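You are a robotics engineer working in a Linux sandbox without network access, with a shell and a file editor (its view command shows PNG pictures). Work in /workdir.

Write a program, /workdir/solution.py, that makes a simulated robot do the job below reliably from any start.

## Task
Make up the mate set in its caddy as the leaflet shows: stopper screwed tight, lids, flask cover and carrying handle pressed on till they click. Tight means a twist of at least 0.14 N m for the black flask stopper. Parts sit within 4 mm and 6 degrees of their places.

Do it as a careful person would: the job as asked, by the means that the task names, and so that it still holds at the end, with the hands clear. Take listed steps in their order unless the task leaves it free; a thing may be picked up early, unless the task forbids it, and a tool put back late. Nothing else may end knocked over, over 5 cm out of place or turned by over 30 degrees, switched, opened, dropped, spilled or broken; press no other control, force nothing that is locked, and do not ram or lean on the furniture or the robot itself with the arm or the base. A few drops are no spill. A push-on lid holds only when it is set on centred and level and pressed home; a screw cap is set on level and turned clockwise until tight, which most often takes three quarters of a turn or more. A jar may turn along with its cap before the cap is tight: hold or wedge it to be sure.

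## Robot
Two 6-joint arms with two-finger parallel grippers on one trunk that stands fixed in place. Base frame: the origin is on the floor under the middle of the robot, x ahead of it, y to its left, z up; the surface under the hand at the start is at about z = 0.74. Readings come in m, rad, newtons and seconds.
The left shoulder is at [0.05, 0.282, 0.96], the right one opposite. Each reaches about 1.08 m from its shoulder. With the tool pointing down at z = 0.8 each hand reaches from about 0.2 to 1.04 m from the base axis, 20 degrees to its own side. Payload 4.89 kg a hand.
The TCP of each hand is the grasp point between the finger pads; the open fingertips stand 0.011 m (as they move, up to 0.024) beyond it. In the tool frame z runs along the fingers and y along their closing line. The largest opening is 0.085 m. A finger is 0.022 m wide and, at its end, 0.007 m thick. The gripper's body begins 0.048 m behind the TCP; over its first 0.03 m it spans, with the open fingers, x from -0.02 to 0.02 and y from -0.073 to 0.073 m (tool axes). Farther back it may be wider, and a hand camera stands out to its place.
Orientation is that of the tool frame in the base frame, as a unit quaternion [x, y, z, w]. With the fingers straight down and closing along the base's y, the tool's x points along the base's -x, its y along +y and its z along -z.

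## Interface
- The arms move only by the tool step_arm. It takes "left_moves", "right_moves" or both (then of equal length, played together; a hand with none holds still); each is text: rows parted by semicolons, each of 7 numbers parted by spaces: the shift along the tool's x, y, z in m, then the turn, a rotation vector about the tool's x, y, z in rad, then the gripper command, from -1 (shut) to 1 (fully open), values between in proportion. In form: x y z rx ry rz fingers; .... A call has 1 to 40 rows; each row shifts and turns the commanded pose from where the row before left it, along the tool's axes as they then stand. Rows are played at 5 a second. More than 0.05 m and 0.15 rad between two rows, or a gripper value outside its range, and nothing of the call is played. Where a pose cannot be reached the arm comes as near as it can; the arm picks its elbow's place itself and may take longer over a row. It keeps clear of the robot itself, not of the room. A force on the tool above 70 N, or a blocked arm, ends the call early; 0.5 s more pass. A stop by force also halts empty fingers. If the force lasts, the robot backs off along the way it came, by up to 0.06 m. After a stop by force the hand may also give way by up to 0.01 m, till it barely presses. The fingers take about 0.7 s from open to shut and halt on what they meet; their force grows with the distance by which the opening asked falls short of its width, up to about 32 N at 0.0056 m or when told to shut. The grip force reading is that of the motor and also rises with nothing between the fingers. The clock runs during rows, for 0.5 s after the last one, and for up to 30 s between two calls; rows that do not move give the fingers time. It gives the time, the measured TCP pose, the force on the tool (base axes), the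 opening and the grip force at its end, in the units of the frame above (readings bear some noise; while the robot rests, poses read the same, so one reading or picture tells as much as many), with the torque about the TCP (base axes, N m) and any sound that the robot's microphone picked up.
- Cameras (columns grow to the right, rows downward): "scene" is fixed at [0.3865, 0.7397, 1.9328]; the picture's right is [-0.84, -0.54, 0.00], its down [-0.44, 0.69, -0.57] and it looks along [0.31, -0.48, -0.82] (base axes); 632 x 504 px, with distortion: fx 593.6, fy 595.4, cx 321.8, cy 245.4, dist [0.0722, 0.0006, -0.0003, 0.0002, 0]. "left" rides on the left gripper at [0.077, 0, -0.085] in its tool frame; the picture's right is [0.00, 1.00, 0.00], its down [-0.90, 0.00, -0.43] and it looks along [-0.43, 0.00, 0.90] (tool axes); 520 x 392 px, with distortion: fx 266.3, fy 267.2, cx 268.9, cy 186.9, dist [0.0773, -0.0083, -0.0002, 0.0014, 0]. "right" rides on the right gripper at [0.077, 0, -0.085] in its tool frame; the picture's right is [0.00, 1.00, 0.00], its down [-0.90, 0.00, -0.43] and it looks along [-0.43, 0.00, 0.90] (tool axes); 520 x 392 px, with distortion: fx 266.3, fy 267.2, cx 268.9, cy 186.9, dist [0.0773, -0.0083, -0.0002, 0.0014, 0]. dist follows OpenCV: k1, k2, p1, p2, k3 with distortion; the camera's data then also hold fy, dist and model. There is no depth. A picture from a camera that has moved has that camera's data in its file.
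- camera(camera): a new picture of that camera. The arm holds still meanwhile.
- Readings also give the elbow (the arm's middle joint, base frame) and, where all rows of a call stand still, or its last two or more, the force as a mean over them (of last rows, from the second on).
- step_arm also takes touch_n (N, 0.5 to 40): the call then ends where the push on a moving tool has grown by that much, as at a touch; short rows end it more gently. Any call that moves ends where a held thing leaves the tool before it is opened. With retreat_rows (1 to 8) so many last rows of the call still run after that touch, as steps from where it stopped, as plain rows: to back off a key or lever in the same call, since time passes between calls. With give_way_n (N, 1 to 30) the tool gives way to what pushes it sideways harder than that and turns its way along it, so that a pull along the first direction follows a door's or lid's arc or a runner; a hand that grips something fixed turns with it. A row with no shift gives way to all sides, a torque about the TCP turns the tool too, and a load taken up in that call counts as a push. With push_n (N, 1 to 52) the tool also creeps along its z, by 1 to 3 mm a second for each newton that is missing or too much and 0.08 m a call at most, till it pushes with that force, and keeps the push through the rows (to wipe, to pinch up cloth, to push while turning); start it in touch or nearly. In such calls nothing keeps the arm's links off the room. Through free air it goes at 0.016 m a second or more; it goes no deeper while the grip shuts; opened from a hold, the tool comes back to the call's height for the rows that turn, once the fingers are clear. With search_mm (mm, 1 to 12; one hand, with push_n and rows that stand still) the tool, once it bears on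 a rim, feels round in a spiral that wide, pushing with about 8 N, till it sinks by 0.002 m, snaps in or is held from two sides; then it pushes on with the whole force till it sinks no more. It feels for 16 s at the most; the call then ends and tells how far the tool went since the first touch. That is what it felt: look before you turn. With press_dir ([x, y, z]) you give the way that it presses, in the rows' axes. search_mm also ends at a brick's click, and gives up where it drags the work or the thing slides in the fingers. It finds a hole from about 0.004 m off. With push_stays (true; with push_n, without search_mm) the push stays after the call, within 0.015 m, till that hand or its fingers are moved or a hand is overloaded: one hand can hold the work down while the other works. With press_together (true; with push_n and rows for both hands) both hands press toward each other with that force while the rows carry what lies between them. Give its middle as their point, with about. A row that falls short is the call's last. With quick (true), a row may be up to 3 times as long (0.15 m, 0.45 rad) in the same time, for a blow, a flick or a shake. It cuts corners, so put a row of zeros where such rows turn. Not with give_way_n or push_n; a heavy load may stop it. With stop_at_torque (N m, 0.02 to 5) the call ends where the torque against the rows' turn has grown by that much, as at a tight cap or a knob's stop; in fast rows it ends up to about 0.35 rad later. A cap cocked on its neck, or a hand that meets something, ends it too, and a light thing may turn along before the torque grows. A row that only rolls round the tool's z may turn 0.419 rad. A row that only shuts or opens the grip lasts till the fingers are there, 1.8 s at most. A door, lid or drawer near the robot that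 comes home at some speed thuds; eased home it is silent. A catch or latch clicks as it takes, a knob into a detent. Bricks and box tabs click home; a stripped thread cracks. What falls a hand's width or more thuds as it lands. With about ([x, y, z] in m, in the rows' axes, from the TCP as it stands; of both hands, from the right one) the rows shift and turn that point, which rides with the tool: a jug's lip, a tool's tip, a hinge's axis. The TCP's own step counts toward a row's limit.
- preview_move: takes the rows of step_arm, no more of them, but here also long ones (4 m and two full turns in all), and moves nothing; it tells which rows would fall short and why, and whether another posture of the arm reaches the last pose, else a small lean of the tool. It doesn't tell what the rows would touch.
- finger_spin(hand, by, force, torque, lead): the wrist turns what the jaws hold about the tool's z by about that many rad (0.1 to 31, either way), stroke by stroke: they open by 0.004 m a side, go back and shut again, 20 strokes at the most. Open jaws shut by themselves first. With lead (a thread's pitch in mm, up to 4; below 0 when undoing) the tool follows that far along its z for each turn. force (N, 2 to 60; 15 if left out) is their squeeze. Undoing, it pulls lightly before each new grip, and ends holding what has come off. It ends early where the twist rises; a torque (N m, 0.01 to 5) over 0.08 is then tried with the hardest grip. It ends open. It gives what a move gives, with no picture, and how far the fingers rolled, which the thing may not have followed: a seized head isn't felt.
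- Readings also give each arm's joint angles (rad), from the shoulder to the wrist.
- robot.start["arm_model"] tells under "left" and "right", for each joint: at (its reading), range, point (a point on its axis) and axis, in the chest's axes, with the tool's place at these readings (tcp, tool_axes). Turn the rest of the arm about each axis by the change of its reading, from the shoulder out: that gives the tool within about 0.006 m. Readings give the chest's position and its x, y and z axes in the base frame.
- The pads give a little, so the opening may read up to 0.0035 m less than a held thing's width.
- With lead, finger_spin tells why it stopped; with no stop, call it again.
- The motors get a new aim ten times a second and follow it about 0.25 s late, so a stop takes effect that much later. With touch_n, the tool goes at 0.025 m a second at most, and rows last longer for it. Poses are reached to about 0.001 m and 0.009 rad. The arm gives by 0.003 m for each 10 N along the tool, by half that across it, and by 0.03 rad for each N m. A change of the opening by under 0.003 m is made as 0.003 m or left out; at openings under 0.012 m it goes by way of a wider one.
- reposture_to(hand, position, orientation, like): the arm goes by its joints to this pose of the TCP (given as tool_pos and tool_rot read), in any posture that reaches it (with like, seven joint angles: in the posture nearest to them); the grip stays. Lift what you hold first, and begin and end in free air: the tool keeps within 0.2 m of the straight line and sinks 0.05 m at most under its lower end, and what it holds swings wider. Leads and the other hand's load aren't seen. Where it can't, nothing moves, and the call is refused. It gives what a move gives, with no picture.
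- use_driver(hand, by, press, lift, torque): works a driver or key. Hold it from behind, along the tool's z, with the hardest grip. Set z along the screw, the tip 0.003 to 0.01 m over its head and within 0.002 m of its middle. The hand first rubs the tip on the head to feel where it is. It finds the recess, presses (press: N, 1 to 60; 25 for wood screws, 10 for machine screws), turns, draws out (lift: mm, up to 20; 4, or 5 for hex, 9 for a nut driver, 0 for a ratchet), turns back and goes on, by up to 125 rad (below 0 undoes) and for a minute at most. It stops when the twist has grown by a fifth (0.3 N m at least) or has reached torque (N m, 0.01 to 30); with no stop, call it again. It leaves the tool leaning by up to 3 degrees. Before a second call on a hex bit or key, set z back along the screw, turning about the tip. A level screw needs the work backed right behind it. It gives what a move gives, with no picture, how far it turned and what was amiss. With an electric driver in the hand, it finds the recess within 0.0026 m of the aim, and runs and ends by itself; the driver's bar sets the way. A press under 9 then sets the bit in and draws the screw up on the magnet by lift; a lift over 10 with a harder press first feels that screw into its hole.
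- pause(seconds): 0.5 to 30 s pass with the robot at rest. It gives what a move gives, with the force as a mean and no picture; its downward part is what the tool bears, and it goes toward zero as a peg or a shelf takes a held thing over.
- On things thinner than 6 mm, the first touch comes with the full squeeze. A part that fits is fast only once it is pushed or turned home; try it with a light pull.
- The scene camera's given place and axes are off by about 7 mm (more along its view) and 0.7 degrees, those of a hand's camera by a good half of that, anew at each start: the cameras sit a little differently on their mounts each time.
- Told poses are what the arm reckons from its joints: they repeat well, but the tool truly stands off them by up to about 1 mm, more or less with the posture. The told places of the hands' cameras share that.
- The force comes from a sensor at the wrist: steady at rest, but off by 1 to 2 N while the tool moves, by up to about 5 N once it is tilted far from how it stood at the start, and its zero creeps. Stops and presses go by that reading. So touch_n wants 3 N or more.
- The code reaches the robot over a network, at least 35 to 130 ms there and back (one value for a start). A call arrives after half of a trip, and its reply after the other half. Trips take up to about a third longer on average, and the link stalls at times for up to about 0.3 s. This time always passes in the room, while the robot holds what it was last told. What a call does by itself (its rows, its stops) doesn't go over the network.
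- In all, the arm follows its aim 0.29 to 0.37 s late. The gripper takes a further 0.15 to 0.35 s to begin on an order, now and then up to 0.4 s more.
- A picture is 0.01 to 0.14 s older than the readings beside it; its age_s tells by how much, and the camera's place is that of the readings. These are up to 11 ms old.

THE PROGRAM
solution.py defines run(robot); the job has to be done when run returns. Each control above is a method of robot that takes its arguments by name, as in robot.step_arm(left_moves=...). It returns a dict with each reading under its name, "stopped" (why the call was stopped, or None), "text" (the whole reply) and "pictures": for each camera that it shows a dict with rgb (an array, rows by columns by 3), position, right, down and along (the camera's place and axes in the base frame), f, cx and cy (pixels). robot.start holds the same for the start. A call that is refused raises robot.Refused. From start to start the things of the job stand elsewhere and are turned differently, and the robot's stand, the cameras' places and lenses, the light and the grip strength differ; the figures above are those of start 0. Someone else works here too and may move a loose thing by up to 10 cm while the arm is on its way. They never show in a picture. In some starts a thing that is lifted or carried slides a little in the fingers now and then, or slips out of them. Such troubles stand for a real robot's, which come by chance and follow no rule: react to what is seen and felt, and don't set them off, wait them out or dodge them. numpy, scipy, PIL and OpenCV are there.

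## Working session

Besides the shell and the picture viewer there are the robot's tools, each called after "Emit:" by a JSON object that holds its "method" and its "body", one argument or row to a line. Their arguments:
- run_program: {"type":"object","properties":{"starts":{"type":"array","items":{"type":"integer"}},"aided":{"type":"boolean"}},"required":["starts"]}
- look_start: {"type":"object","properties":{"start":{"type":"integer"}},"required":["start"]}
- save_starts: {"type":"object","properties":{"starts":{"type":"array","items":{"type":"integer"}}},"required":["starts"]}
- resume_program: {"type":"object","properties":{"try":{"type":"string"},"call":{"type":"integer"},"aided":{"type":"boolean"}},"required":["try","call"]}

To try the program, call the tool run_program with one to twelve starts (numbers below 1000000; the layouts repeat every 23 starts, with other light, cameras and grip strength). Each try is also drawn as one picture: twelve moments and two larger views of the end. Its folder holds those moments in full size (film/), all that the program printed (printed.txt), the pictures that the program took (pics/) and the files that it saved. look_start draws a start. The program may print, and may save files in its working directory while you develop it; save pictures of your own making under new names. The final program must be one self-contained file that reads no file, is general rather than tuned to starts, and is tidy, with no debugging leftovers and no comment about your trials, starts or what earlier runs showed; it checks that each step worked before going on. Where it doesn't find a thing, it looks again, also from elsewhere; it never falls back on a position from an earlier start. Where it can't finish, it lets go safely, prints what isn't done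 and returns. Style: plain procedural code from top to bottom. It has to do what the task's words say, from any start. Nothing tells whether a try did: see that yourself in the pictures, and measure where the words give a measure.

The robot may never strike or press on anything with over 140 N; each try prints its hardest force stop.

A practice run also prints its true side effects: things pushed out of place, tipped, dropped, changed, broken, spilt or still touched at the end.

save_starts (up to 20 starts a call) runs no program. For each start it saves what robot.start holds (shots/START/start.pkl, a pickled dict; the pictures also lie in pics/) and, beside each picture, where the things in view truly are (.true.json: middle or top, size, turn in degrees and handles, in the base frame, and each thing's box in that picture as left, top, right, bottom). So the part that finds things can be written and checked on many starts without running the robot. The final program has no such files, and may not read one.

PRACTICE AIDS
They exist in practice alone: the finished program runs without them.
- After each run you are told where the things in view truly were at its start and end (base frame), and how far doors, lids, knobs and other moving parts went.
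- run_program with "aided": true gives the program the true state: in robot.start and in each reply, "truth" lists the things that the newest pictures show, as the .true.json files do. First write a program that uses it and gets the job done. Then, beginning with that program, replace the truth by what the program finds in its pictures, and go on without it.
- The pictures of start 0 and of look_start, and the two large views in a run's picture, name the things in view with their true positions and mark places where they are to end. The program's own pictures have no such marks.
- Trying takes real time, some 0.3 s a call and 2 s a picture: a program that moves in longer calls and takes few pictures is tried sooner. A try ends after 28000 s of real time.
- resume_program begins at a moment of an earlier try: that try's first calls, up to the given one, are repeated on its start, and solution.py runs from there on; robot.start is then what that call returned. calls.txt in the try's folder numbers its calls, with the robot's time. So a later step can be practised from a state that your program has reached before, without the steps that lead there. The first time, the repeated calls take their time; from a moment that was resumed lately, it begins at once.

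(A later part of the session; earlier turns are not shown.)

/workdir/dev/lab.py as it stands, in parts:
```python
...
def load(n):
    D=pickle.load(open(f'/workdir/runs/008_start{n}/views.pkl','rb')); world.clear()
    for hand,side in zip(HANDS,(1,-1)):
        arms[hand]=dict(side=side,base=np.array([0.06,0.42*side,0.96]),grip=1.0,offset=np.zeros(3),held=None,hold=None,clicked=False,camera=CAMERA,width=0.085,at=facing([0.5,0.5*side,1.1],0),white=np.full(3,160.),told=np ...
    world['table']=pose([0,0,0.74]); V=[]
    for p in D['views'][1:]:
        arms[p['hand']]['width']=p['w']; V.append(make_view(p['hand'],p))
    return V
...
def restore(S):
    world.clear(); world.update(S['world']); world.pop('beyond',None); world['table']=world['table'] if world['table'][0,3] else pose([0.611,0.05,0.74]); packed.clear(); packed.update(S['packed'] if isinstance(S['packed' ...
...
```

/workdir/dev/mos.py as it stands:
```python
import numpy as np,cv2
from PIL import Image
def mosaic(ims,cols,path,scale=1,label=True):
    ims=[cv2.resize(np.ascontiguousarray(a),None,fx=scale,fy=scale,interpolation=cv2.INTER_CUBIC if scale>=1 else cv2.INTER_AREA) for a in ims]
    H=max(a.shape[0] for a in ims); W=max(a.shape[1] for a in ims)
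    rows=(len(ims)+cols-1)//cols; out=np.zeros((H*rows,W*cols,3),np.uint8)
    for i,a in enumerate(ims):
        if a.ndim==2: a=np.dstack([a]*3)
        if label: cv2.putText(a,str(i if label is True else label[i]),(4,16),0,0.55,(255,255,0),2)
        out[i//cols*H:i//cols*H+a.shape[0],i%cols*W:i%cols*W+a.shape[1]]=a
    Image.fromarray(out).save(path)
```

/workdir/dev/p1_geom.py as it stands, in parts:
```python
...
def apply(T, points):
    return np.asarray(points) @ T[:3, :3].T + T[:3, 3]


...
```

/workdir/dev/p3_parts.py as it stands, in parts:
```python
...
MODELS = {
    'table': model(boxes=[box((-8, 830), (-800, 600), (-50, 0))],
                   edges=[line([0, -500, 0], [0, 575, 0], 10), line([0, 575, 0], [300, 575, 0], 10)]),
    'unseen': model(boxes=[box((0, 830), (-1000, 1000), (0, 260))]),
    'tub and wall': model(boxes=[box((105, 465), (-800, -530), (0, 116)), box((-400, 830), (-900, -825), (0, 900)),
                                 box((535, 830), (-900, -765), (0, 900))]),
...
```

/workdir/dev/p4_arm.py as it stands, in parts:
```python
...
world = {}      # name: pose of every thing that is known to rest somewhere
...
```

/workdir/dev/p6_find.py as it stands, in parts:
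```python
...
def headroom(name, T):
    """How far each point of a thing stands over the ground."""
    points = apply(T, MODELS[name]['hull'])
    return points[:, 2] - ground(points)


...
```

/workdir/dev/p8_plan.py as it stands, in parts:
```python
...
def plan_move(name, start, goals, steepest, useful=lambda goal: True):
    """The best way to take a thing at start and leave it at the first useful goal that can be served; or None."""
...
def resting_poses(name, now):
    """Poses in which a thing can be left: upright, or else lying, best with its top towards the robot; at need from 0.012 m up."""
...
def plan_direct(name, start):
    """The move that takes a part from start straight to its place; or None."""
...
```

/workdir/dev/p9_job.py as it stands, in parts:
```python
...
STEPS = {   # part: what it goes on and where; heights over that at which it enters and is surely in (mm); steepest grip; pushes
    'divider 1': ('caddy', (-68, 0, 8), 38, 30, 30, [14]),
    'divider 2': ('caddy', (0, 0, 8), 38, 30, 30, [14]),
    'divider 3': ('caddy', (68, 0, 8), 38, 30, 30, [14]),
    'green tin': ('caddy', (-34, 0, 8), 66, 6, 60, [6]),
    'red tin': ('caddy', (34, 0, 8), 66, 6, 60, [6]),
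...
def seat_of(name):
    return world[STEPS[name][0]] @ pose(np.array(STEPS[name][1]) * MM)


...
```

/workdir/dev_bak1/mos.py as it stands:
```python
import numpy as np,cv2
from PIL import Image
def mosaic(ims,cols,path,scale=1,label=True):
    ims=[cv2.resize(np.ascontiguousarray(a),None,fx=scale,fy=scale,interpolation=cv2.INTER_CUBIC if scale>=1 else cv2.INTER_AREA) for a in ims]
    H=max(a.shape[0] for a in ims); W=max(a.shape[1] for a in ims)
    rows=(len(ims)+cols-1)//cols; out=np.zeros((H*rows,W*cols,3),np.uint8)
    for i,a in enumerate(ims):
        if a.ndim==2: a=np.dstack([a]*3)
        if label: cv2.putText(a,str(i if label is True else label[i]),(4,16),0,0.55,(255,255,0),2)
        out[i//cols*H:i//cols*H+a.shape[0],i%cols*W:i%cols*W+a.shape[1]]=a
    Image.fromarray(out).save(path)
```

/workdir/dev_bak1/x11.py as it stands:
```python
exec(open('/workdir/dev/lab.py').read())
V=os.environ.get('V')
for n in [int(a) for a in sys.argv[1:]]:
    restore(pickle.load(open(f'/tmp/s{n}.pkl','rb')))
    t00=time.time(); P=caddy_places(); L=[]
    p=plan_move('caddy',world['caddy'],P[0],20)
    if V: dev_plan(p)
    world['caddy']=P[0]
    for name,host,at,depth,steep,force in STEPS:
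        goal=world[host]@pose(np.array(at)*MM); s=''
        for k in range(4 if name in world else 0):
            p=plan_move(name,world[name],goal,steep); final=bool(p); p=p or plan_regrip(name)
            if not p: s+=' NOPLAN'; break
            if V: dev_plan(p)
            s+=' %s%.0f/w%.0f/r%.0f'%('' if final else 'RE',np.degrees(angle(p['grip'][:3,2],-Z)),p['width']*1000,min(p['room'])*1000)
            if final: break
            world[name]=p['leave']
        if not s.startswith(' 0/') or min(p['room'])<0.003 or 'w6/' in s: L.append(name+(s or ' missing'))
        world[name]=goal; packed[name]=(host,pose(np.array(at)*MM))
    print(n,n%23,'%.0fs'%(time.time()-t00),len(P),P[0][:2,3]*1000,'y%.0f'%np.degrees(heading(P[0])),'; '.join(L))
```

```bash
cd /workdir; for d in runs/030_*; do echo == $d; grep -E "^(DROP|TROUBLE|GIVEUP|rake|Traceback|hunt)" $d/log.txt | cut -c1-100 | uniq -c; done; grep -E "^(====|TROUBLE|plan|     rest|down)" runs/030_start126/log.txt | cut -c1-150
```

```text
== runs/030_start123
      1 TROUBLE the divider 2 slipped out of the fingers
      1 TROUBLE the mate slipped out of the fingers
== runs/030_start124
      1 TROUBLE the divider 1 slipped out of the fingers
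== runs/030_start125
      1 TROUBLE the green tin is not where it should be
      1 TROUBLE the red tin slipped out of the fingers
== runs/030_start126
      2 TROUBLE there is no way to grip the handle
      1 TROUBLE the handle does not sit in its place
== runs/030_start127
== runs/030_start128
== runs/030_start129
      1 TROUBLE the green tin slipped out of the fingers
      1 TROUBLE the flask slipped out of the fingers
== runs/030_start130
      1 TROUBLE the cover slipped out of the fingers
==== caddy call 28 t 72
plan caddy left pitch 0 lean 0/0 roll -19/-64 open 33/33 room 12.0/12.0 to [741.7  50.  740. ]
down -0.1
==== divider 1 call 45 t 126
plan handle left pitch 90 lean 90/25 roll -90/94 open 32/22 room 1.5/1.6 to [1017.    55.   749.9]
down 0.6
plan divider 1 left pitch 0 lean 0/0 roll 1/-67 open 85/85 room 8.2/5.2 to [731.7 117.1 748. ]
==== divider 2 call 82 t 229
plan divider 2 left pitch 0 lean 0/0 roll 1/-63 open 85/85 room 8.2/6.0 to [742.6  50.  747.9]
==== divider 3 call 102 t 263
plan divider 3 left pitch 0 lean 0/0 roll 0/-58 open 85/85 room 8.2/5.2 to [752.9 -17.1 748. ]
==== green tin call 122 t 297
     rest green tin [1077.5 -168.   767.6] est-true [ 1.5  2.  -1.4] T90/90
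plan green tin right pitch 110 lean 36/25 roll -158/-10 open 62/79 room 2.5/10.7 to [ 858.  -305.   777.8]
down 0.7
     rest green tin [ 820.7 -309.   777.8] est-true [ 0.7  2.  -2.2] T90/90
plan green tin right pitch 40 lean 51/40 roll 6/99 open 79/79 room 5.0/7.9 to [736.6  83.6 748. ]
==== red tin call 175 t 422
plan red tin right pitch 0 lean 0/0 roll 4/-76 open 79/79 room 12.1/5.0 to [748.5  18.9 748. ]
==== mate call 195 t 459
     rest mate [704.7 271.1 790.7] est-true [-0.3 -0.9 -0.3] T0/0
plan mate left pitch 0 lean 0/0 roll -4/-57 open 80/80 room 12.1/12.1 to [758.9 -48.7 747.8]
==== flask call 224 t 524
     rest flask [756.8 565.6 767.6] est-true [-0.2 -0.4 -0.4] T90/90
plan flask left pitch 5 lean 85/5 roll 3/5 open 69/79 room 6.3/12.0 to [725.9 150.7 748. ]
==== stopper call 252 t 593
     rest stopper [865.8 403.7 765.6] est-true [-0.2 -1.3  0.6] T0/0
plan stopper left pitch 0 lean 0/0 roll -7/5 open 64/64 room 8.8/8.5 to [727.7 151.3 882.7]
==== pourer 1 call 332 t 769
     rest pourer 1 [ 925.9 -157.2  763.2] est-true [ 0.9  0.8 -0.8] T0/0
plan pourer 1 right pitch 0 lean 0/0 roll -2/-41 open 42/42 room 5.6/5.6 to [737.   84.  816.9]
==== pourer 2 call 373 t 840
     rest pourer 2 [1001.2 -255.7  762. ] est-true [0.2 1.3 0. ] T30/30
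plan pourer 2 right pitch 45 lean 16/45 roll -5/-21 open 42/42 room 2.7/2.7 to [ 880.  -290.   750.2]
down 0.8
plan pourer 2 right pitch 0 lean 0/0 roll -4/-1 open 42/42 room 5.6/5.6 to [748.6  19.1 816.8]
==== red lid call 416 t 914
plan red lid right pitch 0 lean 0/0 roll 2/-46 open 81/81 room 8.0/3.5 to [748.8  18.9 812.2]
==== green lid call 436 t 947
     rest green lid [ 701.7 -153.8  768.9] est-true [ 0.7  1.2 -0.1] T5/0
plan green lid left pitch 0 lean 5/0 roll 118/-35 open 81/81 room 9.2/3.5 to [738.2  86.2 812.3]
==== cover call 465 t 1014
     rest cover [666.5 470.4 766.1] est-true [-0.5 -0.6  0.1] T14/14
plan cover left pitch 0 lean 14/0 roll -34/5 open 79/79 room 10.8/3.5 to [724.7 151.6 874. ]
==== straw call 502 t 1089
plan straw left pitch 0 lean 0/0 roll -5/54 open 31/31 room 12.2/12.2 to [683.1 109.9 746. ]
==== brush call 522 t 1124
plan brush left pitch 0 lean 0/0 roll -6/34 open 36/36 room 12.0/11.3 to [704.1 -24.5 745.8]
==== handle call 542 t 1159
     rest handle [908.7  55.8 747. ] 
plan handle left pitch 90 lean 20/20 roll 92/93 open 32/32 room 2.1/2.4 to [1017.    55.   749.9]
down -0.6
     rest handle [909.7  54.7 747. ] 
plan handle left pitch 90 lean 20/20 roll 93/93 open 32/32 room 2.1/2.4 to [1017.    55.   749.9]
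down -1.2
     rest handle [909.7  54.  747. ] 
plan handle left pitch 90 lean 20/20 roll 92/93 open 32/32 room 2.1/2.4 to [1017.    55.   749.9]
down -1.0
     rest handle [909.5  54.1 747. ] 
plan handle left pitch 90 lean 20/20 roll 93/93 open 32/32 room 2.1/2.4 to [1017.    55.   749.9]
down -1.8
     rest handle [908.9  53.4 747. ] 
plan handle left pitch 90 lean 20/20 roll 92/93 open 32/32 room 2.1/2.4 to [1017.    55.   749.9]
down -0.8
     rest handle [910.5  54.6 747. ] 
plan handle left pitch 90 lean 20/20 roll 93/93 open 32/32 room 2.1/2.4 to [1017.    55.   749.9]
down -1.9
     rest handle [909.2  53.3 747. ] 
plan handle left pitch 90 lean 20/20 roll 93/93 open 32/32 room 2.1/2.4 to [1017.    55.   749.9]
down -8.0
TROUBLE there is no way to grip the handle
==== handle call 744 t 1675
     rest handle [910.   55.5 747. ] 
plan handle left pitch 90 lean 20/20 roll 92/91 open 32/32 room 2.1/2.4 to [1017.    70.   749.9]
down -3.8
     rest handle [909.4  70.5 747. ] 
plan handle left pitch 90 lean 10/10 roll 95/95 open 32/32 room 3.7/2.9 to [1017.    70.   749.9]
down -4.1
     rest handle [910.4  69.9 747. ] 
plan handle left pitch 90 lean 10/10 roll 95/95 open 32/32 room 3.1/2.9 to [1017.    70.   749.9]
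down -1.2
     rest handle [909.9  70.  747. ] 
plan handle left pitch 90 lean 10/10 roll 95/95 open 32/32 room 3.7/2.9 to [1017.    70.   749.9]
down -8.0
     rest handle [911.   71.5 747. ] 
plan handle left pitch 90 lean 10/10 roll 95/95 open 32/32 room 3.7/2.9 to [1017.    70.   749.9]
down -3.9
     rest handle [910.6  70.  747. ] 
plan handle left pitch 90 lean 10/10 roll 95/95 open 32/32 room 3.6/2.9 to [1017.    70.   749.9]
down -8.0
     rest handle [910.2  70.6 747. ] 
plan handle left pitch 90 lean 10/10 roll 95/95 open 32/32 room 3.7/2.9 to [1017.    70.   749.9]
down -1.8
TROUBLE there is no way to grip the handle
==== handle call 949 t 2187
     rest handle [909.7  69.6 747. ] 
plan handle left pitch 90 lean 10/10 roll 95/34 open 32/22 room 3.6/6.0 to [1006.8  271.1  760.2]
down -2.1
     rest handle [924.1 339.8 752.9] 
plan handle left pitch 90 lean 4/90 roll 43/-90 open 44/44 room 2.9/12.0 to [743.1  51.4 758.3]
TROUBLE the handle does not sit in its place
```

```bash
cd /workdir/dev; cat p8_plan.py
```

```text
# ---------------------------------------------------------------- choosing grips

STANDOFF = 0.07     # the hand comes to a grip, and leaves it, from this far back along its fingers
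LIFT = 0.06         # and lifts a thing off, and lowers it, from this high up
RAKE = 0.05         # what cannot be gripped is shoved this far
WAY_IN = [(0, STANDOFF * k) for k in (0, 0.25, 0.55, 1)] + [(up, STANDOFF) for up in (0.025, 0.05, 0.08, 0.12)]
ENDWISE = pose(Z * 0.038) @ turn(X * np.pi / 2)
ACROSS = pose(Z * 0.033) @ turn(X * np.pi / 2)
ROUND_BAR = [pose(Z * 0.204) @ turn(X * a) @ pose(-Z * 0.204) for a in (-1.57, -1.2, -0.8, 0.8, 1.2, 1.57)]
GRIPS = {   # width; height on the axis that the pads hold, its distance from their tips and from their middle (mm); cost; axes
    'flask': [(55.2, 112, 16, 0, 0), (55.2, 85, 12, 0, 0.2), (55.2, 100, 6, 0, 0.5), (55.2, 50, 8, 0, 0.9)],
    'mate': [(56.4, 68, 16, 0, 0), (56.4, 70, 6, 4, 0.3), (55.2, 45, 8, 0, 0.6)],
    'stopper': [(40, 22, 6, 0, 0), (40, 21, 4, 5, 0.2), (40, 22, 10, 0, 0.3), (40, 17, 4, -4, 0.6)],
    'cover': [(55.2, 24, 15, 0, 0), (55.2, 26, 6, 4, 0.3), (55.2, 14, 5, 4, 0.8)],
    'straw': [(6.6, 132, 14, 0, 0), (6.6, 128, 3, -7, 0.5), (6.6, 78, 3, 0, 0.6), (6.6, 70, 1, 8, 0.9)],
    'brush': [(11.6, 105, 14, 0, 0), (11.6, 112, 3, -7, 0.5), (11.6, 95, 4, 0, 0.6), (11.6, 80, 1, 8, 0.9)],
    'handle': [(19.8, 204, 13, 0, 0), (19.8, 204, 7, 0, 0.3), *[(19.8, 204, 6, 0, 1, site) for site in ROUND_BAR],
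               *[(7.8, 204, 4, 0, 2 + abs(x) * 10, pose(X * x) @ site) for x in (-0.11, -0.07, 0.07, 0.11) for site in ROUND_BAR[::5]]],
    'caddy': [(9, 36, 12, 0, 0, flat(0, 0.0355 * s, 0, yaw)) for s in BOTH for yaw in (0, np.pi)],
    **dict.fromkeys(('green tin', 'red tin'), [(55.2, 56, 13, 0, 0), (55.2, 56, 6, 4, 0.3), (55.2, 40, 8, 0, 0.6),
                                               (55.2, 22, 5, 0, 0.9), (76, 10, 6, 0, 2.5, ENDWISE)]),
    **dict.fromkeys(('green lid', 'red lid'), [(56.8, 22, 14, 0, 0), (56.8, 24, 6, 4, 0.3), (56.8, 12, 5, 4, 0.8)]),
    **dict.fromkeys(DIVIDERS, [(68.6, 56, 12, 0, 0), (68.6, 57, 4, 5, 0.3), (68.6, 62, 1, -10, 0.6), (68.6, 30, 1, 10, 0.9),
                               (6, 54, 14, 0, 0.7, turn(Z * np.pi / 2)), (66, 8, 1, -10, 0.9, ACROSS)]),
    **dict.fromkeys(POURERS, [(17.6, 19, 6.5, 0, 0), (17.6, 18, 4, 6, 0.2), (48.8, 9.5, 4, 0, 0.8)])}

failed_grips = []


def grips_for(name, steepest):
    """Tool poses in a thing's axes, each with the width there and a cost, the cheapest first.

    Grips that cost 2 or more serve only to shift a thing. A kind of grip that has gone wrong twice costs more, and
    after that it is left out.
    """
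    grips = []
    for (width, height, depth, aside, cost, *site), degrees in itertools.product(GRIPS[name], range(-150, 151, 5)):
        pitch, balls = np.radians(degrees), gripper_balls(width * MM)
        pads = pose([-np.sign(pitch) * aside * MM, 0, depth * MM - fingertip(width * MM)])
        G = (site[0] if site else STILL) @ facing(Z * height * MM, 0, pitch) @ pads
        if angle(G[:3, 2], -Z) < np.radians(steepest + 1) and (cost < 1 or abs(degrees) <= 40) and (cost < 2 or steepest > 90):
            alike = sum(known == name and np.linalg.norm(G[:3, 3] - H[:3, 3]) < 0.012 and abs(G[2, 2] - H[2, 2]) < 0.1
                        for known, H in failed_grips)
            if alike < 3 and (distance(MODELS[name], apply(G, balls[:, :3])) - balls[:, 3]).min() > -0.0012:
                grips.append((G, width * MM, cost + abs(pitch) + 0.1 * (pitch > 0) + max(alike - 1, 0)))
    return sorted(grips, key=lambda grip: grip[2])


def twins(name, T):
    """The poses in which a thing looks the same as at T."""
    m = MODELS[name]
    flips = [STILL] + [pose(m['centre']) @ turn(X * np.pi) @ pose(-m['centre'])] * (m['kind'] == 'plate')
    return np.array([T @ F @ turn(Z * a) for F in flips for a in circle({'round': 96, 'caddy': 1}.get(m['kind'], 2))])


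def ease_of(q):
    """How far the joints are from their limits."""
    return np.minimum(np.minimum(q - LOWEST, HIGHEST - q).min(-1), 0.5) - 0.05 * np.abs(q[..., 5])


def least_room(hand, tools, shifts, width, things):
    """For each tool pose, the least room at those shifts (up, and back along the fingers) from it that the arm reaches."""
    if not len(tools):
        return np.zeros(0)
    poses = np.concatenate([pose(Z * up) @ tools @ pose(-Z * back) for up, back in shifts])
    room = np.where(reaches(hand, poses), clearance(hand, poses, width, None, things), 0.04)
    return room.reshape(len(shifts), -1).min(0)


def best_stance(hand, name, T, G, width):
    """How the hand best stands at grip G of a thing at T: its merit, the room it has, its pose and its opening."""
    tools = twins(name, T) @ G
    tools = tools[reaches(hand, tools) & reaches(hand, tools @ pose(-Z * STANDOFF)) & reaches(hand, pose(Z * LIFT) @ tools)]
    tools = tools[(tools @ CAMERA)[:, 2, 3] > world['table'][2, 3] + 0.02]
    tools = tools[::len(tools) // 25 + 1]
    others = {known: U for known, U in world.items() if known != name and not (name == 'caddy' and known in packed)}
    best, shut = (-1, -1, None, None), np.full(len(tools), 0.04)
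    for shifts in ([(0, 0)], [(0.03, 0), (0.07, 0)], [(0.05, 0), (0.1, 0), (0.13, 0), (0.17, 0)]):
        shut = np.minimum(shut, least_room(hand, tools, shifts, width, others))
        tools, shut = tools[shut > 0], shut[shut > 0]
    for spare in (0.024, 0.014, 0.007) if len(tools) else ():
        opening = min(width + spare, WIDEST)
        room = least_room(hand, tools, WAY_IN, opening, {**others, name: T})
        merit = np.minimum(room, 0.01) + 0.5 * np.minimum(shut, 0.01) + 0.004 * ease_of(joints(hand, tools))
        k = merit.argmax()
        if merit[k] > best[0]:
            best = (merit[k], min(room[k], shut[k]), tools[k], opening)
        if best[1] > 0.008:
            break
    return best


def plan_move(name, start, goals, steepest, useful=lambda goal: True):
    """The best way to take a thing at start and leave it at the first useful goal that can be served; or None."""
    grips = grips_for(name, steepest)
    taking = functools.lru_cache(None)(lambda k, hand: best_stance(hand, name, start, *grips[k][:2]))
    for goal in goals:
        best = None
        for (k, (G, width, cost)), hand in itertools.product(enumerate(grips), HANDS):
            if best and best['merit'] > 0.012 - 0.006 * cost:
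                break
            take = taking(k, hand)
            leave = best_stance(hand, name, goal, G, width) if take[1] > 0.001 else take
            merit = min(take[0], leave[0]) + 0.1 * max(take[0], leave[0]) - 0.006 * cost
            if min(take[1], leave[1]) > 0.001 and (not best or merit > best['merit']):
                best = dict(merit=merit, hand=hand, name=name, width=width, take=inverse(start) @ take[2], opening=take[3],
                            grip=G, goal=goal)
                best.update(leave=leave[2] @ inverse(G), parting=leave[3], room=(take[1], leave[1]))  # DEV
        if best and useful(goal):
            return best


def caddy_places(now):
    """Poses for the caddy at which the hands reach their parts' places; with room round it and off the edge at first."""
    m, places = MODELS['caddy'], []
    others = {name: T for name, T in world.items() if name not in ['table', 'caddy', *packed]}
    for x, y, k in np.ndindex(9, 31, 10):
        T = flat(table_edge() + 0.07 + 0.01 * x, 0.01 * y - 0.12, world['table'][2, 3], (k // 5 - 0.5) * np.pi + (k % 5 - 2) * 0.15)
        points = apply(T, m['edges'][::5, :3])
        far = max(np.linalg.norm(apply(T, [-X * end, X * end])[:, :2] - arms[hand]['base'][:2], axis=1).max()
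                  for hand, end in zip(HANDS, (0.102, 0.07)))
        if points[:, 0].min() > table_edge() + 0.02 and far < 0.9:
            cost = 3 * max(far - 0.86, 0) - min(T[0, 3], 0.74) + 0.01 * abs(k % 5 - 2) + 0.004 * abs(difference(now, T)[5])
            places.append((cost, T, points))
    gaps = gap_to_things(np.array([points for _, _, points in places]), np.zeros(len(places[0][2])), others)
    merits = [np.minimum(gap, 0.03) * 4 - cost for gap, (cost, _, _) in zip(gaps, places)]
    return [places[k][1] for k in np.argsort(merits)[::-1] if gaps[k] > 0.008][:8]


def free_poses(name, R, near, count):
    """Poses in which a thing, turned by R, rests on level ground within easy reach and with room round it; the best first."""
    m, places = MODELS[name], table_grid(0.015)
    right, left = sorted(world.get(board, STILL)[1, 3] for board in FIXTURES[:2])
    places = places[(places[:, 0] > table_edge() + 0.06) & (places[:, 0] < 0.95) & (places[:, 1] > right - 0.06) & (places[:, 1] < left + 0.1)]
    poses = settle(m, R, m['centre'], places)
    points = m['hull'][::len(m['hull']) // 60 + 1] @ R[:3, :3].T + poses[:, None, :3, 3]
    body = points if name != 'handle' else patch_of(m)[::9] @ R[:3, :3].T + poses[:, None, :3, 3]
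    under = ground(np.concatenate([body + compass(a) * (0.008 + 0.022 * (name == 'handle')) for a in circle(4)], 1))
    others = {known: T for known, T in world.items() if known not in (name, 'table')}
    marks = np.vstack([apply(T, MODELS[known]['hull']) for known, T in others.items()])
    marks = marks[marks[:, 2] > ground(marks) + 0.003]
    room = cKDTree(marks[:, :2]).query(points[..., :2])[0].min(1)
    out = np.min([np.linalg.norm(places[:, :2] - arm['base'][:2], axis=1) for arm in arms.values()], axis=0)
    merit = np.minimum(room, 0.06) - 0.04 * np.linalg.norm((places - near)[:, :2], axis=1) - np.maximum(out - 0.83, 0)
    merit[(np.ptp(under, axis=1) > 0) | (room < 0.01) | (points[..., 0].min(1) < table_edge() + 0.02)] = -np.inf
    found = []
    while len(found) < count and np.isfinite(merit.max()):
        found.append(poses[merit.argmax()])
        merit[np.linalg.norm(places - places[merit.argmax()], axis=1) < 0.06] = -np.inf
    return found


def resting_poses(name, now):
    """Poses in which a thing can be left: upright, or else lying, best with its top towards the robot; at need from 0.012 m up."""
    if name == 'caddy':
        return caddy_places(now)
    poses = [] if name in ('handle', *SLENDER) else free_poses(name, STILL, now[:3, 3], 6)
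    for a in (0, -0.7, 0.7, -1.57, 1.57, -2.4, 2.4, np.pi):
        R = turn(Z * (a - np.pi / 2)) @ turn(X * np.pi / 2) if name == 'handle' else turn(Z * a) @ turn(-Y * np.pi / 2)
        poses += free_poses(name, R, now[:3, 3], 6 if name == 'handle' else 4)
    return poses + [pose(Z * 0.012) @ T for T in poses if T[2, 2] < 0.5]


def plan_aside(name):
    return plan_move(name, world[name], resting_poses(name, world[name]), 150)


def plan_direct(name, start):
    """The move that takes a part from start straight to its place; or None."""
    goals = caddy_places(start) if name == 'caddy' else [seat_of(name)]
    for steepest in [45 if name == 'caddy' else STEPS[name][4]] + [90] * (name in RACKS):
        plan = plan_move(name, start, goals, steepest)
        if plan:
            return dict(plan, direct=True)


def plan_fetch(name):
    """The move that takes a part to its place, or else one that leaves it handier: best so that the next move gets on."""
    start = world[name]
    plan = plan_direct(name, start)
    if plan:
        return plan
    goals = resting_poses(name, start)
    upright = [T for T in goals if T[2, 2] > 0.5]

    def handy(T):
        return T[2, 2] > 0.5 or headroom(name, T).min() < 0.005 and (plan_move(name, T, upright, 90) or plan_direct(name, T))

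    return plan_move(name, start, goals, 150, handy) or plan_move(name, start, goals, 150)


def plan_clearing(name, planner):
    """A move that takes away a loose thing which keeps the planner from finding a move for a part; or None."""
    hull, lifted = apply(world[name], MODELS[name]['hull']), {}
    loose = [known for known in LOOSE[1:] if known in world and known != name and known not in packed]
    loose.sort(key=lambda known: distance(MODELS[known], apply(inverse(world[known]), hull)).min() + 0.15 * (known in RACKS))
    for known in loose:
        lifted[known] = world.pop(known)
        if planner(name):
            world.update(lifted)
            return plan_aside(known)
    world.update(lifted)


def raking_stroke(name, way):
    """A hand and the pose from which its shut fingertips, going that way, shove a thing along; the lowest there is, or None."""
    m, T = MODELS[name], world[name]
    hull, others = apply(T, m['hull']), {known: U for known, U in world.items() if known != name}
    gaps = gap_to_things(hull + Z * 0.003 + way * np.linspace(0, RAKE + 0.015, 7)[:, None, None], np.zeros(len(hull)), others)
    if gaps[0] < -0.0045 or gaps.min() < min(gaps[0], 0.002) - 0.001 or hull[:, 0].min() + way[0] * 0.12 < table_edge():
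        return None
    path = np.array([pose(way * k) for k in np.arange(-m['reach'] - 0.03, m['reach'], 0.002)])
    for share, lean, yaw, hand in itertools.product((0.3, 0.5, 0.7, 0.82, 0.9), (0, 0.35, 0.7, 0.87, 1.05), circle(12), HANDS):
        height = hull[:, 2].min() + share * min(np.ptp(hull[:, 2]), 0.055) + 0.011 * np.sin(lean)
        tools = path @ facing([*apply(T, m['centre'])[:2], height], yaw, lean) @ pose(-Z * fingertip(0))
        own = clearance(hand, tools, 0, None, {name: T})
        met = np.flatnonzero((own < 0.0015) & (own > -1))
        if len(met) and own[met].min() < -0.002:
            start = tools[max(met[0] - 1, 0)]
            way_in = np.array([start @ pose(-Z * back) for back in np.linspace(0, STANDOFF, 6)])
            stroke = np.array([pose(way * k) @ start for k in np.linspace(0, RAKE, 6)])
            if min(clearance(hand, way_in, 0, None, world).min(), clearance(hand, stroke, 0, None, others).min()) > 0.0005:
                return hand, start


def plan_raking(name):
    """The way in which a thing is best shoved so that it can be gripped, with the hand and its starting pose; or None."""
    T, best = world[name], (-1, None)
    for way in map(compass, circle(12)):
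        stroke = raking_stroke(name, way)
        if stroke:
            world[name] = pose(way * RAKE) @ T
            plan = plan_aside(name)
            world[name] = T
            merit = (plan['merit'] if plan else -0.1) - 0.002 * way[0]
            best = max(best, (merit, (way, *stroke)), key=lambda choice: choice[0])
    return best[1]


def boxed_in():
    """The parts that the hands could no longer fetch once those before them stand in the caddy."""
    before, found = dict(world), []
    for name in STEPS:
        if name in world and STEPS[name][0] in world:
            found += [] if name in RACKS or plan_fetch(name) else [name]
            world[name] = seat_of(name)
    world.update(before)
    return found


def plan_screwing():
    """Which hand holds the flask, its pose, and the poses through which the other hand can turn the stopper."""
    flask, best = world['flask'], (0, None, None, None)
    tops = np.array([facing(flask[:3, 3] + Z * (0.147 + fingertip(0.04)), yaw) for yaw in circle(24)])
    others = {name: T for name, T in world.items() if name not in ('flask', 'stopper')}
    for helper in HANDS:
        worker = other(helper)
        turns = tops[np.argsort(-arms[worker]['side'] * joints(worker, tops)[:, 5])]
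        free, balls = clearance(worker, turns, 0.056, None, others) > 0.008, arm_balls(worker, turns, 0.056, None)
        grips = [facing(Z * height, 0, lean) for height in (0.093, 0.1) for lean in (1.4, 1.3)]
        for tool in np.concatenate([twins('flask', flask)[::4] @ G for G in grips]) if free.any() else ():
            room = clearance(helper, tool @ np.array([pose(-Z * STANDOFF * k) for k in (0, 0.3, 0.6, 1.2)]), 0.075, None, world).min()
            if room > 0.003:
                apart = gap_to_arm(*balls, helper, tool, 0.055)
                clear = np.flatnonzero(free & (apart > 0.018))
                stroke = max(np.split(clear, np.flatnonzero(np.diff(clear) > 1) + 1), key=len)[1:16]
                merit = min(room, 0.008) + 0.0005 * len(stroke) + 0.004 * ease_of(joints(helper, tool)) + 0.3 * np.median(apart)
                if len(stroke) > 4 and merit > best[0]:
                    best = (merit, helper, tool, turns[stroke])
    if not best[1]:
        raise Trouble('there is no way to hold the flask and turn its stopper')
    return best[1:]
```

```bash
cd /workdir/dev; cat lab.py; cat allplan.sh; cat x76.py; ls ../runs/030_start126/ | head -40; ls surveys | head -50 | tr '\n' ' '
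```

```text
# dev helpers: load the sources and saved surveys
import pickle,sys,time,glob,json
sys.path.insert(0,'/workdir/dev'); sys.path.insert(0,'/workdir')
for f in sorted(glob.glob('/workdir/dev/p[0-9]_*.py')): exec(compile(open(f).read(),f,'exec'))
exec(open('/workdir/dev/devtail.py').read())
from mos import mosaic
import os
def truth(i):
    d={}
    for c in ['scene','left','right']:
        for t in json.load(open(f'/workdir/shots/{i%23}/pics/000_{c}.true.json'))['things']: d[(t['name'],tuple(t['centre']))]=t
    return list(d.values())
SHORT={'mate caddy':'caddy','caddy divider':'divider','slim blue flask':'flask','small wooden mate':'mate','steel mate straw':'straw','straw brush':'brush','green yerba tin':'green tin','red sugar tin':'red tin','white pourer':'pourer','black flask stopper':'stopper','steel flask cover':'cover','green tin lid':'green lid','red tin lid':'red lid'}
SURV=[23,24,25,27,29,30,33,34,35,43,44,45]
def load(n):
    D=pickle.load(open(f'/workdir/runs/008_start{n}/views.pkl','rb')); world.clear()
    for hand,side in zip(HANDS,(1,-1)):
        arms[hand]=dict(side=side,base=np.array([0.06,0.42*side,0.96]),grip=1.0,offset=np.zeros(3),held=None,hold=None,clicked=False,camera=CAMERA,width=0.085,at=facing([0.5,0.5*side,1.1],0),white=np.full(3,160.),told=np.eye(4))
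    world['table']=pose([0,0,0.74]); V=[]
    for p in D['views'][1:]:
        arms[p['hand']]['width']=p['w']; V.append(make_view(p['hand'],p))
    return V
def overlay(v,things=None,scale=2,crop=None,pads=True):
    im=cv2.resize(np.clip(v['image'],0,255).astype(np.uint8),None,fx=scale,fy=scale,interpolation=cv2.INTER_CUBIC)
    al={**world,**v['loads'],**(things or {})}; S=[]
    for name,T in (things or al).items():
        if 'kind' in MODELS[name]: S.append(edge_marks(v,MODELS[name],T,al)[1])
    if pads: S.append(edge_marks(v,pads_model(v['width']),v['tool'],None)[1])
    S=np.vstack(S)
    for u in S: cv2.circle(im,tuple(np.round(((u+0.5)*scale-0.5)*16).astype(int)),11,(0,255,255),-1,cv2.LINE_AA,4)
    if crop=='auto' and len(S):
        a=np.maximum(S.min(0)-12,0)*scale; b=(S.max(0)+12)*scale; im=im[int(a[1]):int(b[1]),int(a[0]):int(b[0])]
    elif crop and crop!='auto': im=im[int(crop[1]*scale):int(crop[3]*scale),int(crop[0]*scale):int(crop[2]*scale)]
    return im
def show(ims,cols=2,path='a',label=True): mosaic(ims,cols,f'/workdir/v/{path}.png',label=label)
np.set_printoptions(precision=1,suppress=True,linewidth=170)

def dec(p): return dict(p,rgb=cv2.imdecode(p['rgb'],1))
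def tape(run):
    f=open(glob.glob(f'/workdir/runs/{run}*/tape.pkl')[0],'rb'); out={}
    while True:
        try: e=pickle.load(f)
        except Exception: return out
        out[e[0]]=e
def restore(S):
    world.clear(); world.update(S['world']); world.pop('beyond',None); world['table']=world['table'] if world['table'][0,3] else pose([0.611,0.05,0.74]); packed.clear(); packed.update(S['packed'] if isinstance(S['packed'],dict) else {}); arms.clear(); arms.update(copy.deepcopy(S['arms']))
def view_at(tp,k,after=False):
    """the view of call k, with the state just before it (or that at the next picture)"""
    _,_,kw,r,S=tp[k]; restore(S); h=kw['camera']; v=make_view(h,dec(r['pictures'][h])); arms[h]['view']=v; arms[h]['at']=v['tool']
    return v
export OMP_NUM_THREADS=1 OPENBLAS_NUM_THREADS=1; cd /workdir/dev
(python x11.py 23 70 71 49 27 51 75 30 54 55 79 > /tmp/o1 2>&1 & python x11.py 80 35 13 60 84 16 63 18 88 89 44 45 > /tmp/o2 2>&1; wait); cat /tmp/o1 /tmp/o2
# x76.py run:giveupfile:name
exec(open('/workdir/dev/lab.py').read())
for a in sys.argv[1:]:
    run,f,name=a.split(':'); S=pickle.load(open(f'/workdir/runs/{run}/giveup_{f}.pkl','rb')); restore(S); t0=time.time()
    if name not in world: print(a,'not in world'); continue
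    print(a,apply(world[name],MODELS[name]['centre'])*1000,'axis',world[name][:3,2]*100,'leaflet',world['leaflet'][:3,3]*1000,'plan',bool(plan_fetch(name)))
    print('  ',[(int(np.degrees(a)),None if s is None else (s[0],int(np.degrees(angle(s[1][:3,2],-Z))),int((s[1][2,3]-0.74)*1000))) for a in circle(12) for s in [raking_stroke(name,compass(a))] if s],'%.0fs'%(time.time()-t0))
    r=plan_raking(name); print('   best',r and (r[0],r[1],r[2][:3,2:].T*1000),'%.0fs'%(time.time()-t0),flush=True)
calls.txt
film
film.png
log.txt
pics
printed.txt
solution.py
state_102.pkl
state_122.pkl
state_175.pkl
state_195.pkl
state_224.pkl
state_252.pkl
state_28.pkl
state_332.pkl
state_373.pkl
state_416.pkl
state_436.pkl
state_45.pkl
state_465.pkl
state_502.pkl
state_522.pkl
state_542.pkl
state_744.pkl
state_82.pkl
state_949.pkl
tape.pkl
s13.pkl s16.pkl s18.pkl s23.pkl s24.pkl s25.pkl s27.pkl s29.pkl s30.pkl s33.pkl s34.pkl s35.pkl s43.pkl s44.pkl s45.pkl s49.pkl s51.pkl s54.pkl s55.pkl s60.pkl s63.pkl s70.pkl s71.pkl s75.pkl s79.pkl s80.pkl s84.pkl s88.pkl s89.pkl 
```

View /workdir/runs/030_start126/film.png

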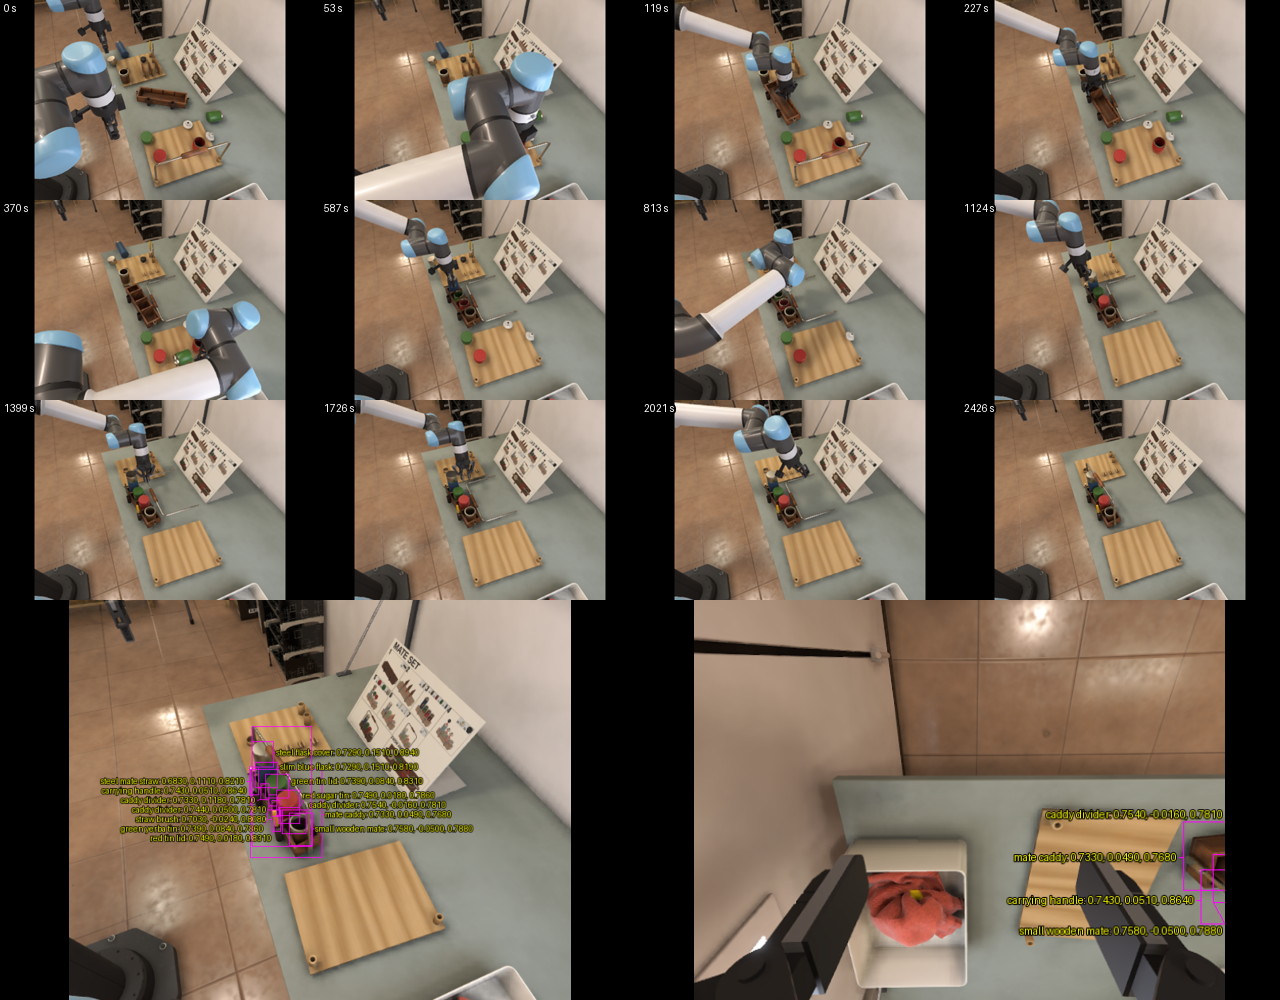

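```bash
cd /workdir/dev; export OMP_NUM_THREADS=1 OPENBLAS_NUM_THREADS=1; cat x11.py; cat > x82.py <<'E'
exec(open('/workdir/dev/lab.py').read())
S=pickle.load(open('/workdir/runs/030_start126/state_542.pkl','rb')); restore(S); name='handle'
t0=time.time(); start=world[name]; print(apply(start,MODELS[name]['centre'])*1000, plan_direct(name,start))
for T in resting_poses(name,start):
    p=plan_move(name,start,[T],150); d=plan_direct(name,T)
    print(apply(T,Z*0.204)*1000,(T[:3,2]*100),'move',p and (p['hand'],p['width'],np.array(p['room'])*1000),'direct',bool(d),'%.0f'%(time.time()-t0),flush=True)
E
python x82.py
```

```text
exec(open('/workdir/dev/lab.py').read())
V=os.environ.get('V')
def state_of(a):
    if '_' in a:
        d=glob.glob(f'/workdir/runs/{a}/')[0]; f=min(glob.glob(d+'state_*.pkl'),key=lambda f:int(f.split('_')[-1][:-4])); return pickle.load(open(f,'rb'))
    return pickle.load(open(f'/tmp/s{a}.pkl','rb'))
def route1(h,T):
    if not route(h,T): raise Trouble()
for a in sys.argv[1:]:
    restore(state_of(a)); done.clear()
    for h in HANDS: arms[h]['at']=facing([0.5,0.5*arms[h]['side'],1.1],0)
    t00=time.time(); P=caddy_places(world['caddy']); L=[]; S=[]
    def inspect(*a): pass
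    def take(robot,p):
        if V: dev_plan(p)
        h=p['hand']; a=arms[h]; home=a['at']; nm=p['name']; t=world[nm]@p['take']; l=p['leave']@p['grip']; a['width']=p['opening']; stage='in'
        try:
            route1(h,t@pose(-Z*STANDOFF)); stage='carry'; W=world.pop(nm)
            try:
                a.update(held=nm,hold=inverse(p['grip']),width=p['width'],at=pose(Z*LIFT)@t)
                route1(h,pose(Z*((STEPS[nm][2]+20)*MM if 'direct' in p else 0.03))@l); stage='out'
                world[nm]=p['leave']; a.update(held=None,width=p['parting'],at=l@pose(-Z*STANDOFF)); route1(h,home)
            finally: world[nm]=W
        except Trouble: S.append('NOROUTE-'+stage)
        a.update(held=None,at=home,width=0.085)
        S.append('%s%s%.0f/w%.0f/r%.0f'%(p['hand'][0],'' if p['name']==name else '['+p['name']+']',np.degrees(angle(p['grip'][:3,2],-Z)),p['width']*1000,min(p['room'])*1000)+('' if 'direct' in p else '>T%.0f'%np.degrees(angle(p['goal'][:3,2],Z)))); DEV['p']=p
    def put_aside(robot,h,g): T=DEV['p']['leave']; nm=DEV['p']['name']; world[nm]=pose(-Z*headroom(nm,T).min())@T
    name='caddy'
    p=plan_aside('caddy')
    if not p: L.append('caddy NOPLAN')
    world['caddy']=p['goal'] if p else P[0]; C=world['caddy']
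    S.clear(); t1=time.time(); make_room(None); L.append('room %.0fs '%(time.time()-t1)+' '.join(S))
    for name in STEPS:
        S.clear()
        if name not in world: S.append('missing')
        else:
            try: fetch(None,name,0)
            except Trouble: S.append('NOPLAN')
        s=' '.join(S)
        if len(S)>1 or 'NO' in s or np.degrees(angle(DEV['p']['grip'][:3,2],-Z))>16 or min(DEV['p']['room'])<0.002 or 'w6/' in s: L.append(name+' '+s)
        world[name]=seat_of(name); packed[name]=(STEPS[name][0],pose(np.array(STEPS[name][1])*MM))
        if name=='stopper':
            try:
                h,T,st=plan_screwing(); L.append('screw %s z%.0f az%.0f n%d'%(h[0],T[2,3]*1000,np.degrees(np.arctan2(T[1,2],T[0,2])),len(st)))
            except Trouble: L.append('screw NOPLAN')
    print(a,'%.0fs'%(time.time()-t00),len(P),C[:2,3]*1000,'y%.0f'%np.degrees(heading(C)),'; '.join(L),flush=True)
[909.9  56.4 746.9] None
[813.   55.  749.9] [-100.   -0.    0.] move None direct False 5
[850.8 -62.5 754.1] [-76.5  64.4   0. ] move None direct True 8
[ 939.9 -103.   754.1] [ -0.1 100.    0. ] move None direct True 10
[1007.1  355.   749.9] [100.  -0.   0.] move None direct False 12
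[1007.1  265.   755. ] [100.  -0.   0.] move None direct False 15
[1037.1 -275.   749.9] [100.  -0.   0.] move None direct False 16
[992.1  40.  749.9] [100.  -0.   0.] move None direct False 19
[813.   55.  761.9] [-100.   -0.    0.] move None direct False 23
[850.8 -62.5 766.1] [-76.5  64.4   0. ] move None direct True 26
[ 939.9 -103.   766.1] [ -0.1 100.    0. ] move None direct True 29
[1007.1  355.   761.9] [100.  -0.   0.] move None direct False 32
[1007.1  265.   767. ] [100.  -0.   0.] move None direct False 35
[1037.1 -275.   761.9] [100.  -0.   0.] move None direct False 38
[992.1  40.  761.9] [100.  -0.   0.] move None direct False 41
```

```bash
cd /workdir/dev; export OMP_NUM_THREADS=1 OPENBLAS_NUM_THREADS=1; grep -B1 -A1 "^plan handle" ../runs/029_start117/log.txt | head -4;  grep -B1 -A1 "^plan handle" ../runs/029_start120/log.txt | head -4; cat > x83.py <<'E'
exec(open('/workdir/dev/lab.py').read())
def due(name,T):
    before=dict(world)
    for part in itertools.takewhile(lambda part: part!=name,STEPS):
        if part in world and STEPS[part][0] in world: world[part]=seat_of(part)
    world[name]=T
    p=plan_direct(name,T); q=p or plan_move(name,T,resting_poses(name,T),150,lambda U: plan_direct(name,U))
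    world.update(before); return (p and min(p['room'])*1000, q and min(q['room'])*1000)
for a in sys.argv[1:]:
    f=sorted(glob.glob(f'/workdir/runs/{a}/state_*.pkl'),key=lambda f:int(f.split('_')[-1][:-4]))[1]
    restore(pickle.load(open(f,'rb'))); name='handle'; print(a,world['caddy'][:3,3]*1000)
    t0=time.time(); start=world[name]
    for T in resting_poses(name,start):
        if headroom(name,T).min()>0.005: continue
        p=plan_move(name,start,[T],150)
        print(apply(T,Z*0.204)*1000,(T[:3,2]*100),'move',p and (p['hand'],p['width'],np.array(p['room'])*1000),'due',due(name,T),'%.0f'%(time.time()-t0),flush=True)
E
python x83.py 030_start126 029_start117 029_start120
```

```text
==== divider 1 call 45 t 129
plan handle left pitch 69 lean 69/22 roll 59/11 open 44/27 room 12.0/1.2 to [910.1 401.9 754.7]
#48 pic left
--
==== divider 1 call 45 t 123
plan handle left pitch 90 lean 90/25 roll 90/9 open 32/32 room 3.7/5.5 to [910.1 371.9 753.7]
#48 pic left
--
030_start126 [742.3  49.9 740. ]
[813.   55.  749.9] [-100.   -0.    0.] move ('left', 0.0078, array([1.5, 1.6])) due (None, None) 11
[1007.1  355.   749.9] [100.  -0.   0.] move None due (None, None) 14
[992.1  40.  749.9] [100.  -0.   0.] move None due (None, None) 17
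029_start117 [710.1  69.8 739.8]
[783.  100.  749.9] [-100.   -0.    0.] move None due (None, np.float64(1.6172608663046484)) 9
[843.  100.  749.9] [-100.   -0.    0.] move None due (np.float64(3.8865311866719265), np.float64(3.8865311866719265)) 12
[850.8 162.5 749.9] [-76.5  64.4   0. ] move None due (np.float64(3.886517608193807), np.float64(3.886517608193807)) 15
[850.8  22.5 749.9] [-76.5 -64.4   0. ] move None due (np.float64(3.8865473723843635), np.float64(3.8865473723843635)) 19
[924.9 227.  749.9] [ -0.1 100.    0. ] move None due (np.float64(3.8865024564612716), np.float64(3.8865024564612716)) 22
[924.9 167.  749.9] [ -0.1 100.    0. ] move None due (np.float64(3.8865132643945977), np.float64(3.8865132643945977)) 25
[909.9 198.  754.7] [  -0.1 -100.     0. ] move ('left', 0.0198, array([12. ,  1.2])) due (np.float64(8.70055408082726), np.float64(8.70055408082726)) 27
[924.9  48.  749.9] [  -0.1 -100.     0. ] move None due (np.float64(2.067565813951955), np.float64(2.067565813951955)) 31
[924.9 -12.  749.9] [  -0.1 -100.     0. ] move ('right', 0.0078, array([12.,  4.])) due (np.float64(2.067576621885281), np.float64(2.067576621885281)) 34
[1011.6   94.4  749.9] [ 73.7 -67.5   0. ] move None due (None, np.float64(1.6172864236911888)) 40
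[1007.1  310.   754.7] [100.  -0.   0.] move None due (None, None) 44
[977.1 100.  749.9] [100.  -0.   0.] move None due (None, None) 48
[1007.1  235.   754.7] [100.  -0.   0.] move None due (None, None) 52
[977.1 -35.  754.5] [100.  -0.   0.] move None due (None, None) 57
[1037.1  100.   749.9] [100.  -0.   0.] move None due (None, None) 61
[1022.1   25.   754.5] [100.  -0.   0.] move None due (None, None) 65
029_start120 [681.7 120.  740.2]
[909.9 287.  749.9] [ -0.1 100.    0. ] move None due (np.float64(3.8865746006987445), np.float64(3.8865746006987445)) 3
[909.9 227.  749.9] [ -0.1 100.    0. ] move None due (np.float64(3.886551109347436), np.float64(3.886551109347436)) 6
[909.9 168.  753.7] [  -0.1 -100.     0. ] move ('left', 0.0078, array([3.7, 5.5])) due (np.float64(7.728976788164421), np.float64(7.728976788164421)) 9
[909.9 108.  749.9] [  -0.1 -100.     0. ] move ('left', 0.0078, array([1.7, 2.4])) due (np.float64(3.886491242468537), np.float64(3.886491242468537)) 13
[909.9  48.  749.9] [  -0.1 -100.     0. ] move ('left', 0.0078, array([1.7, 2.4])) due (np.float64(2.950588926224351), np.float64(2.950588926224351)) 17
[947.1 160.  749.9] [100.  -0.   0.] move None due (np.float64(2.067541699802722), np.float64(2.067541699802722)) 20
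[1007.1  460.   749.9] [100.  -0.   0.] move None due (None, None) 24
```

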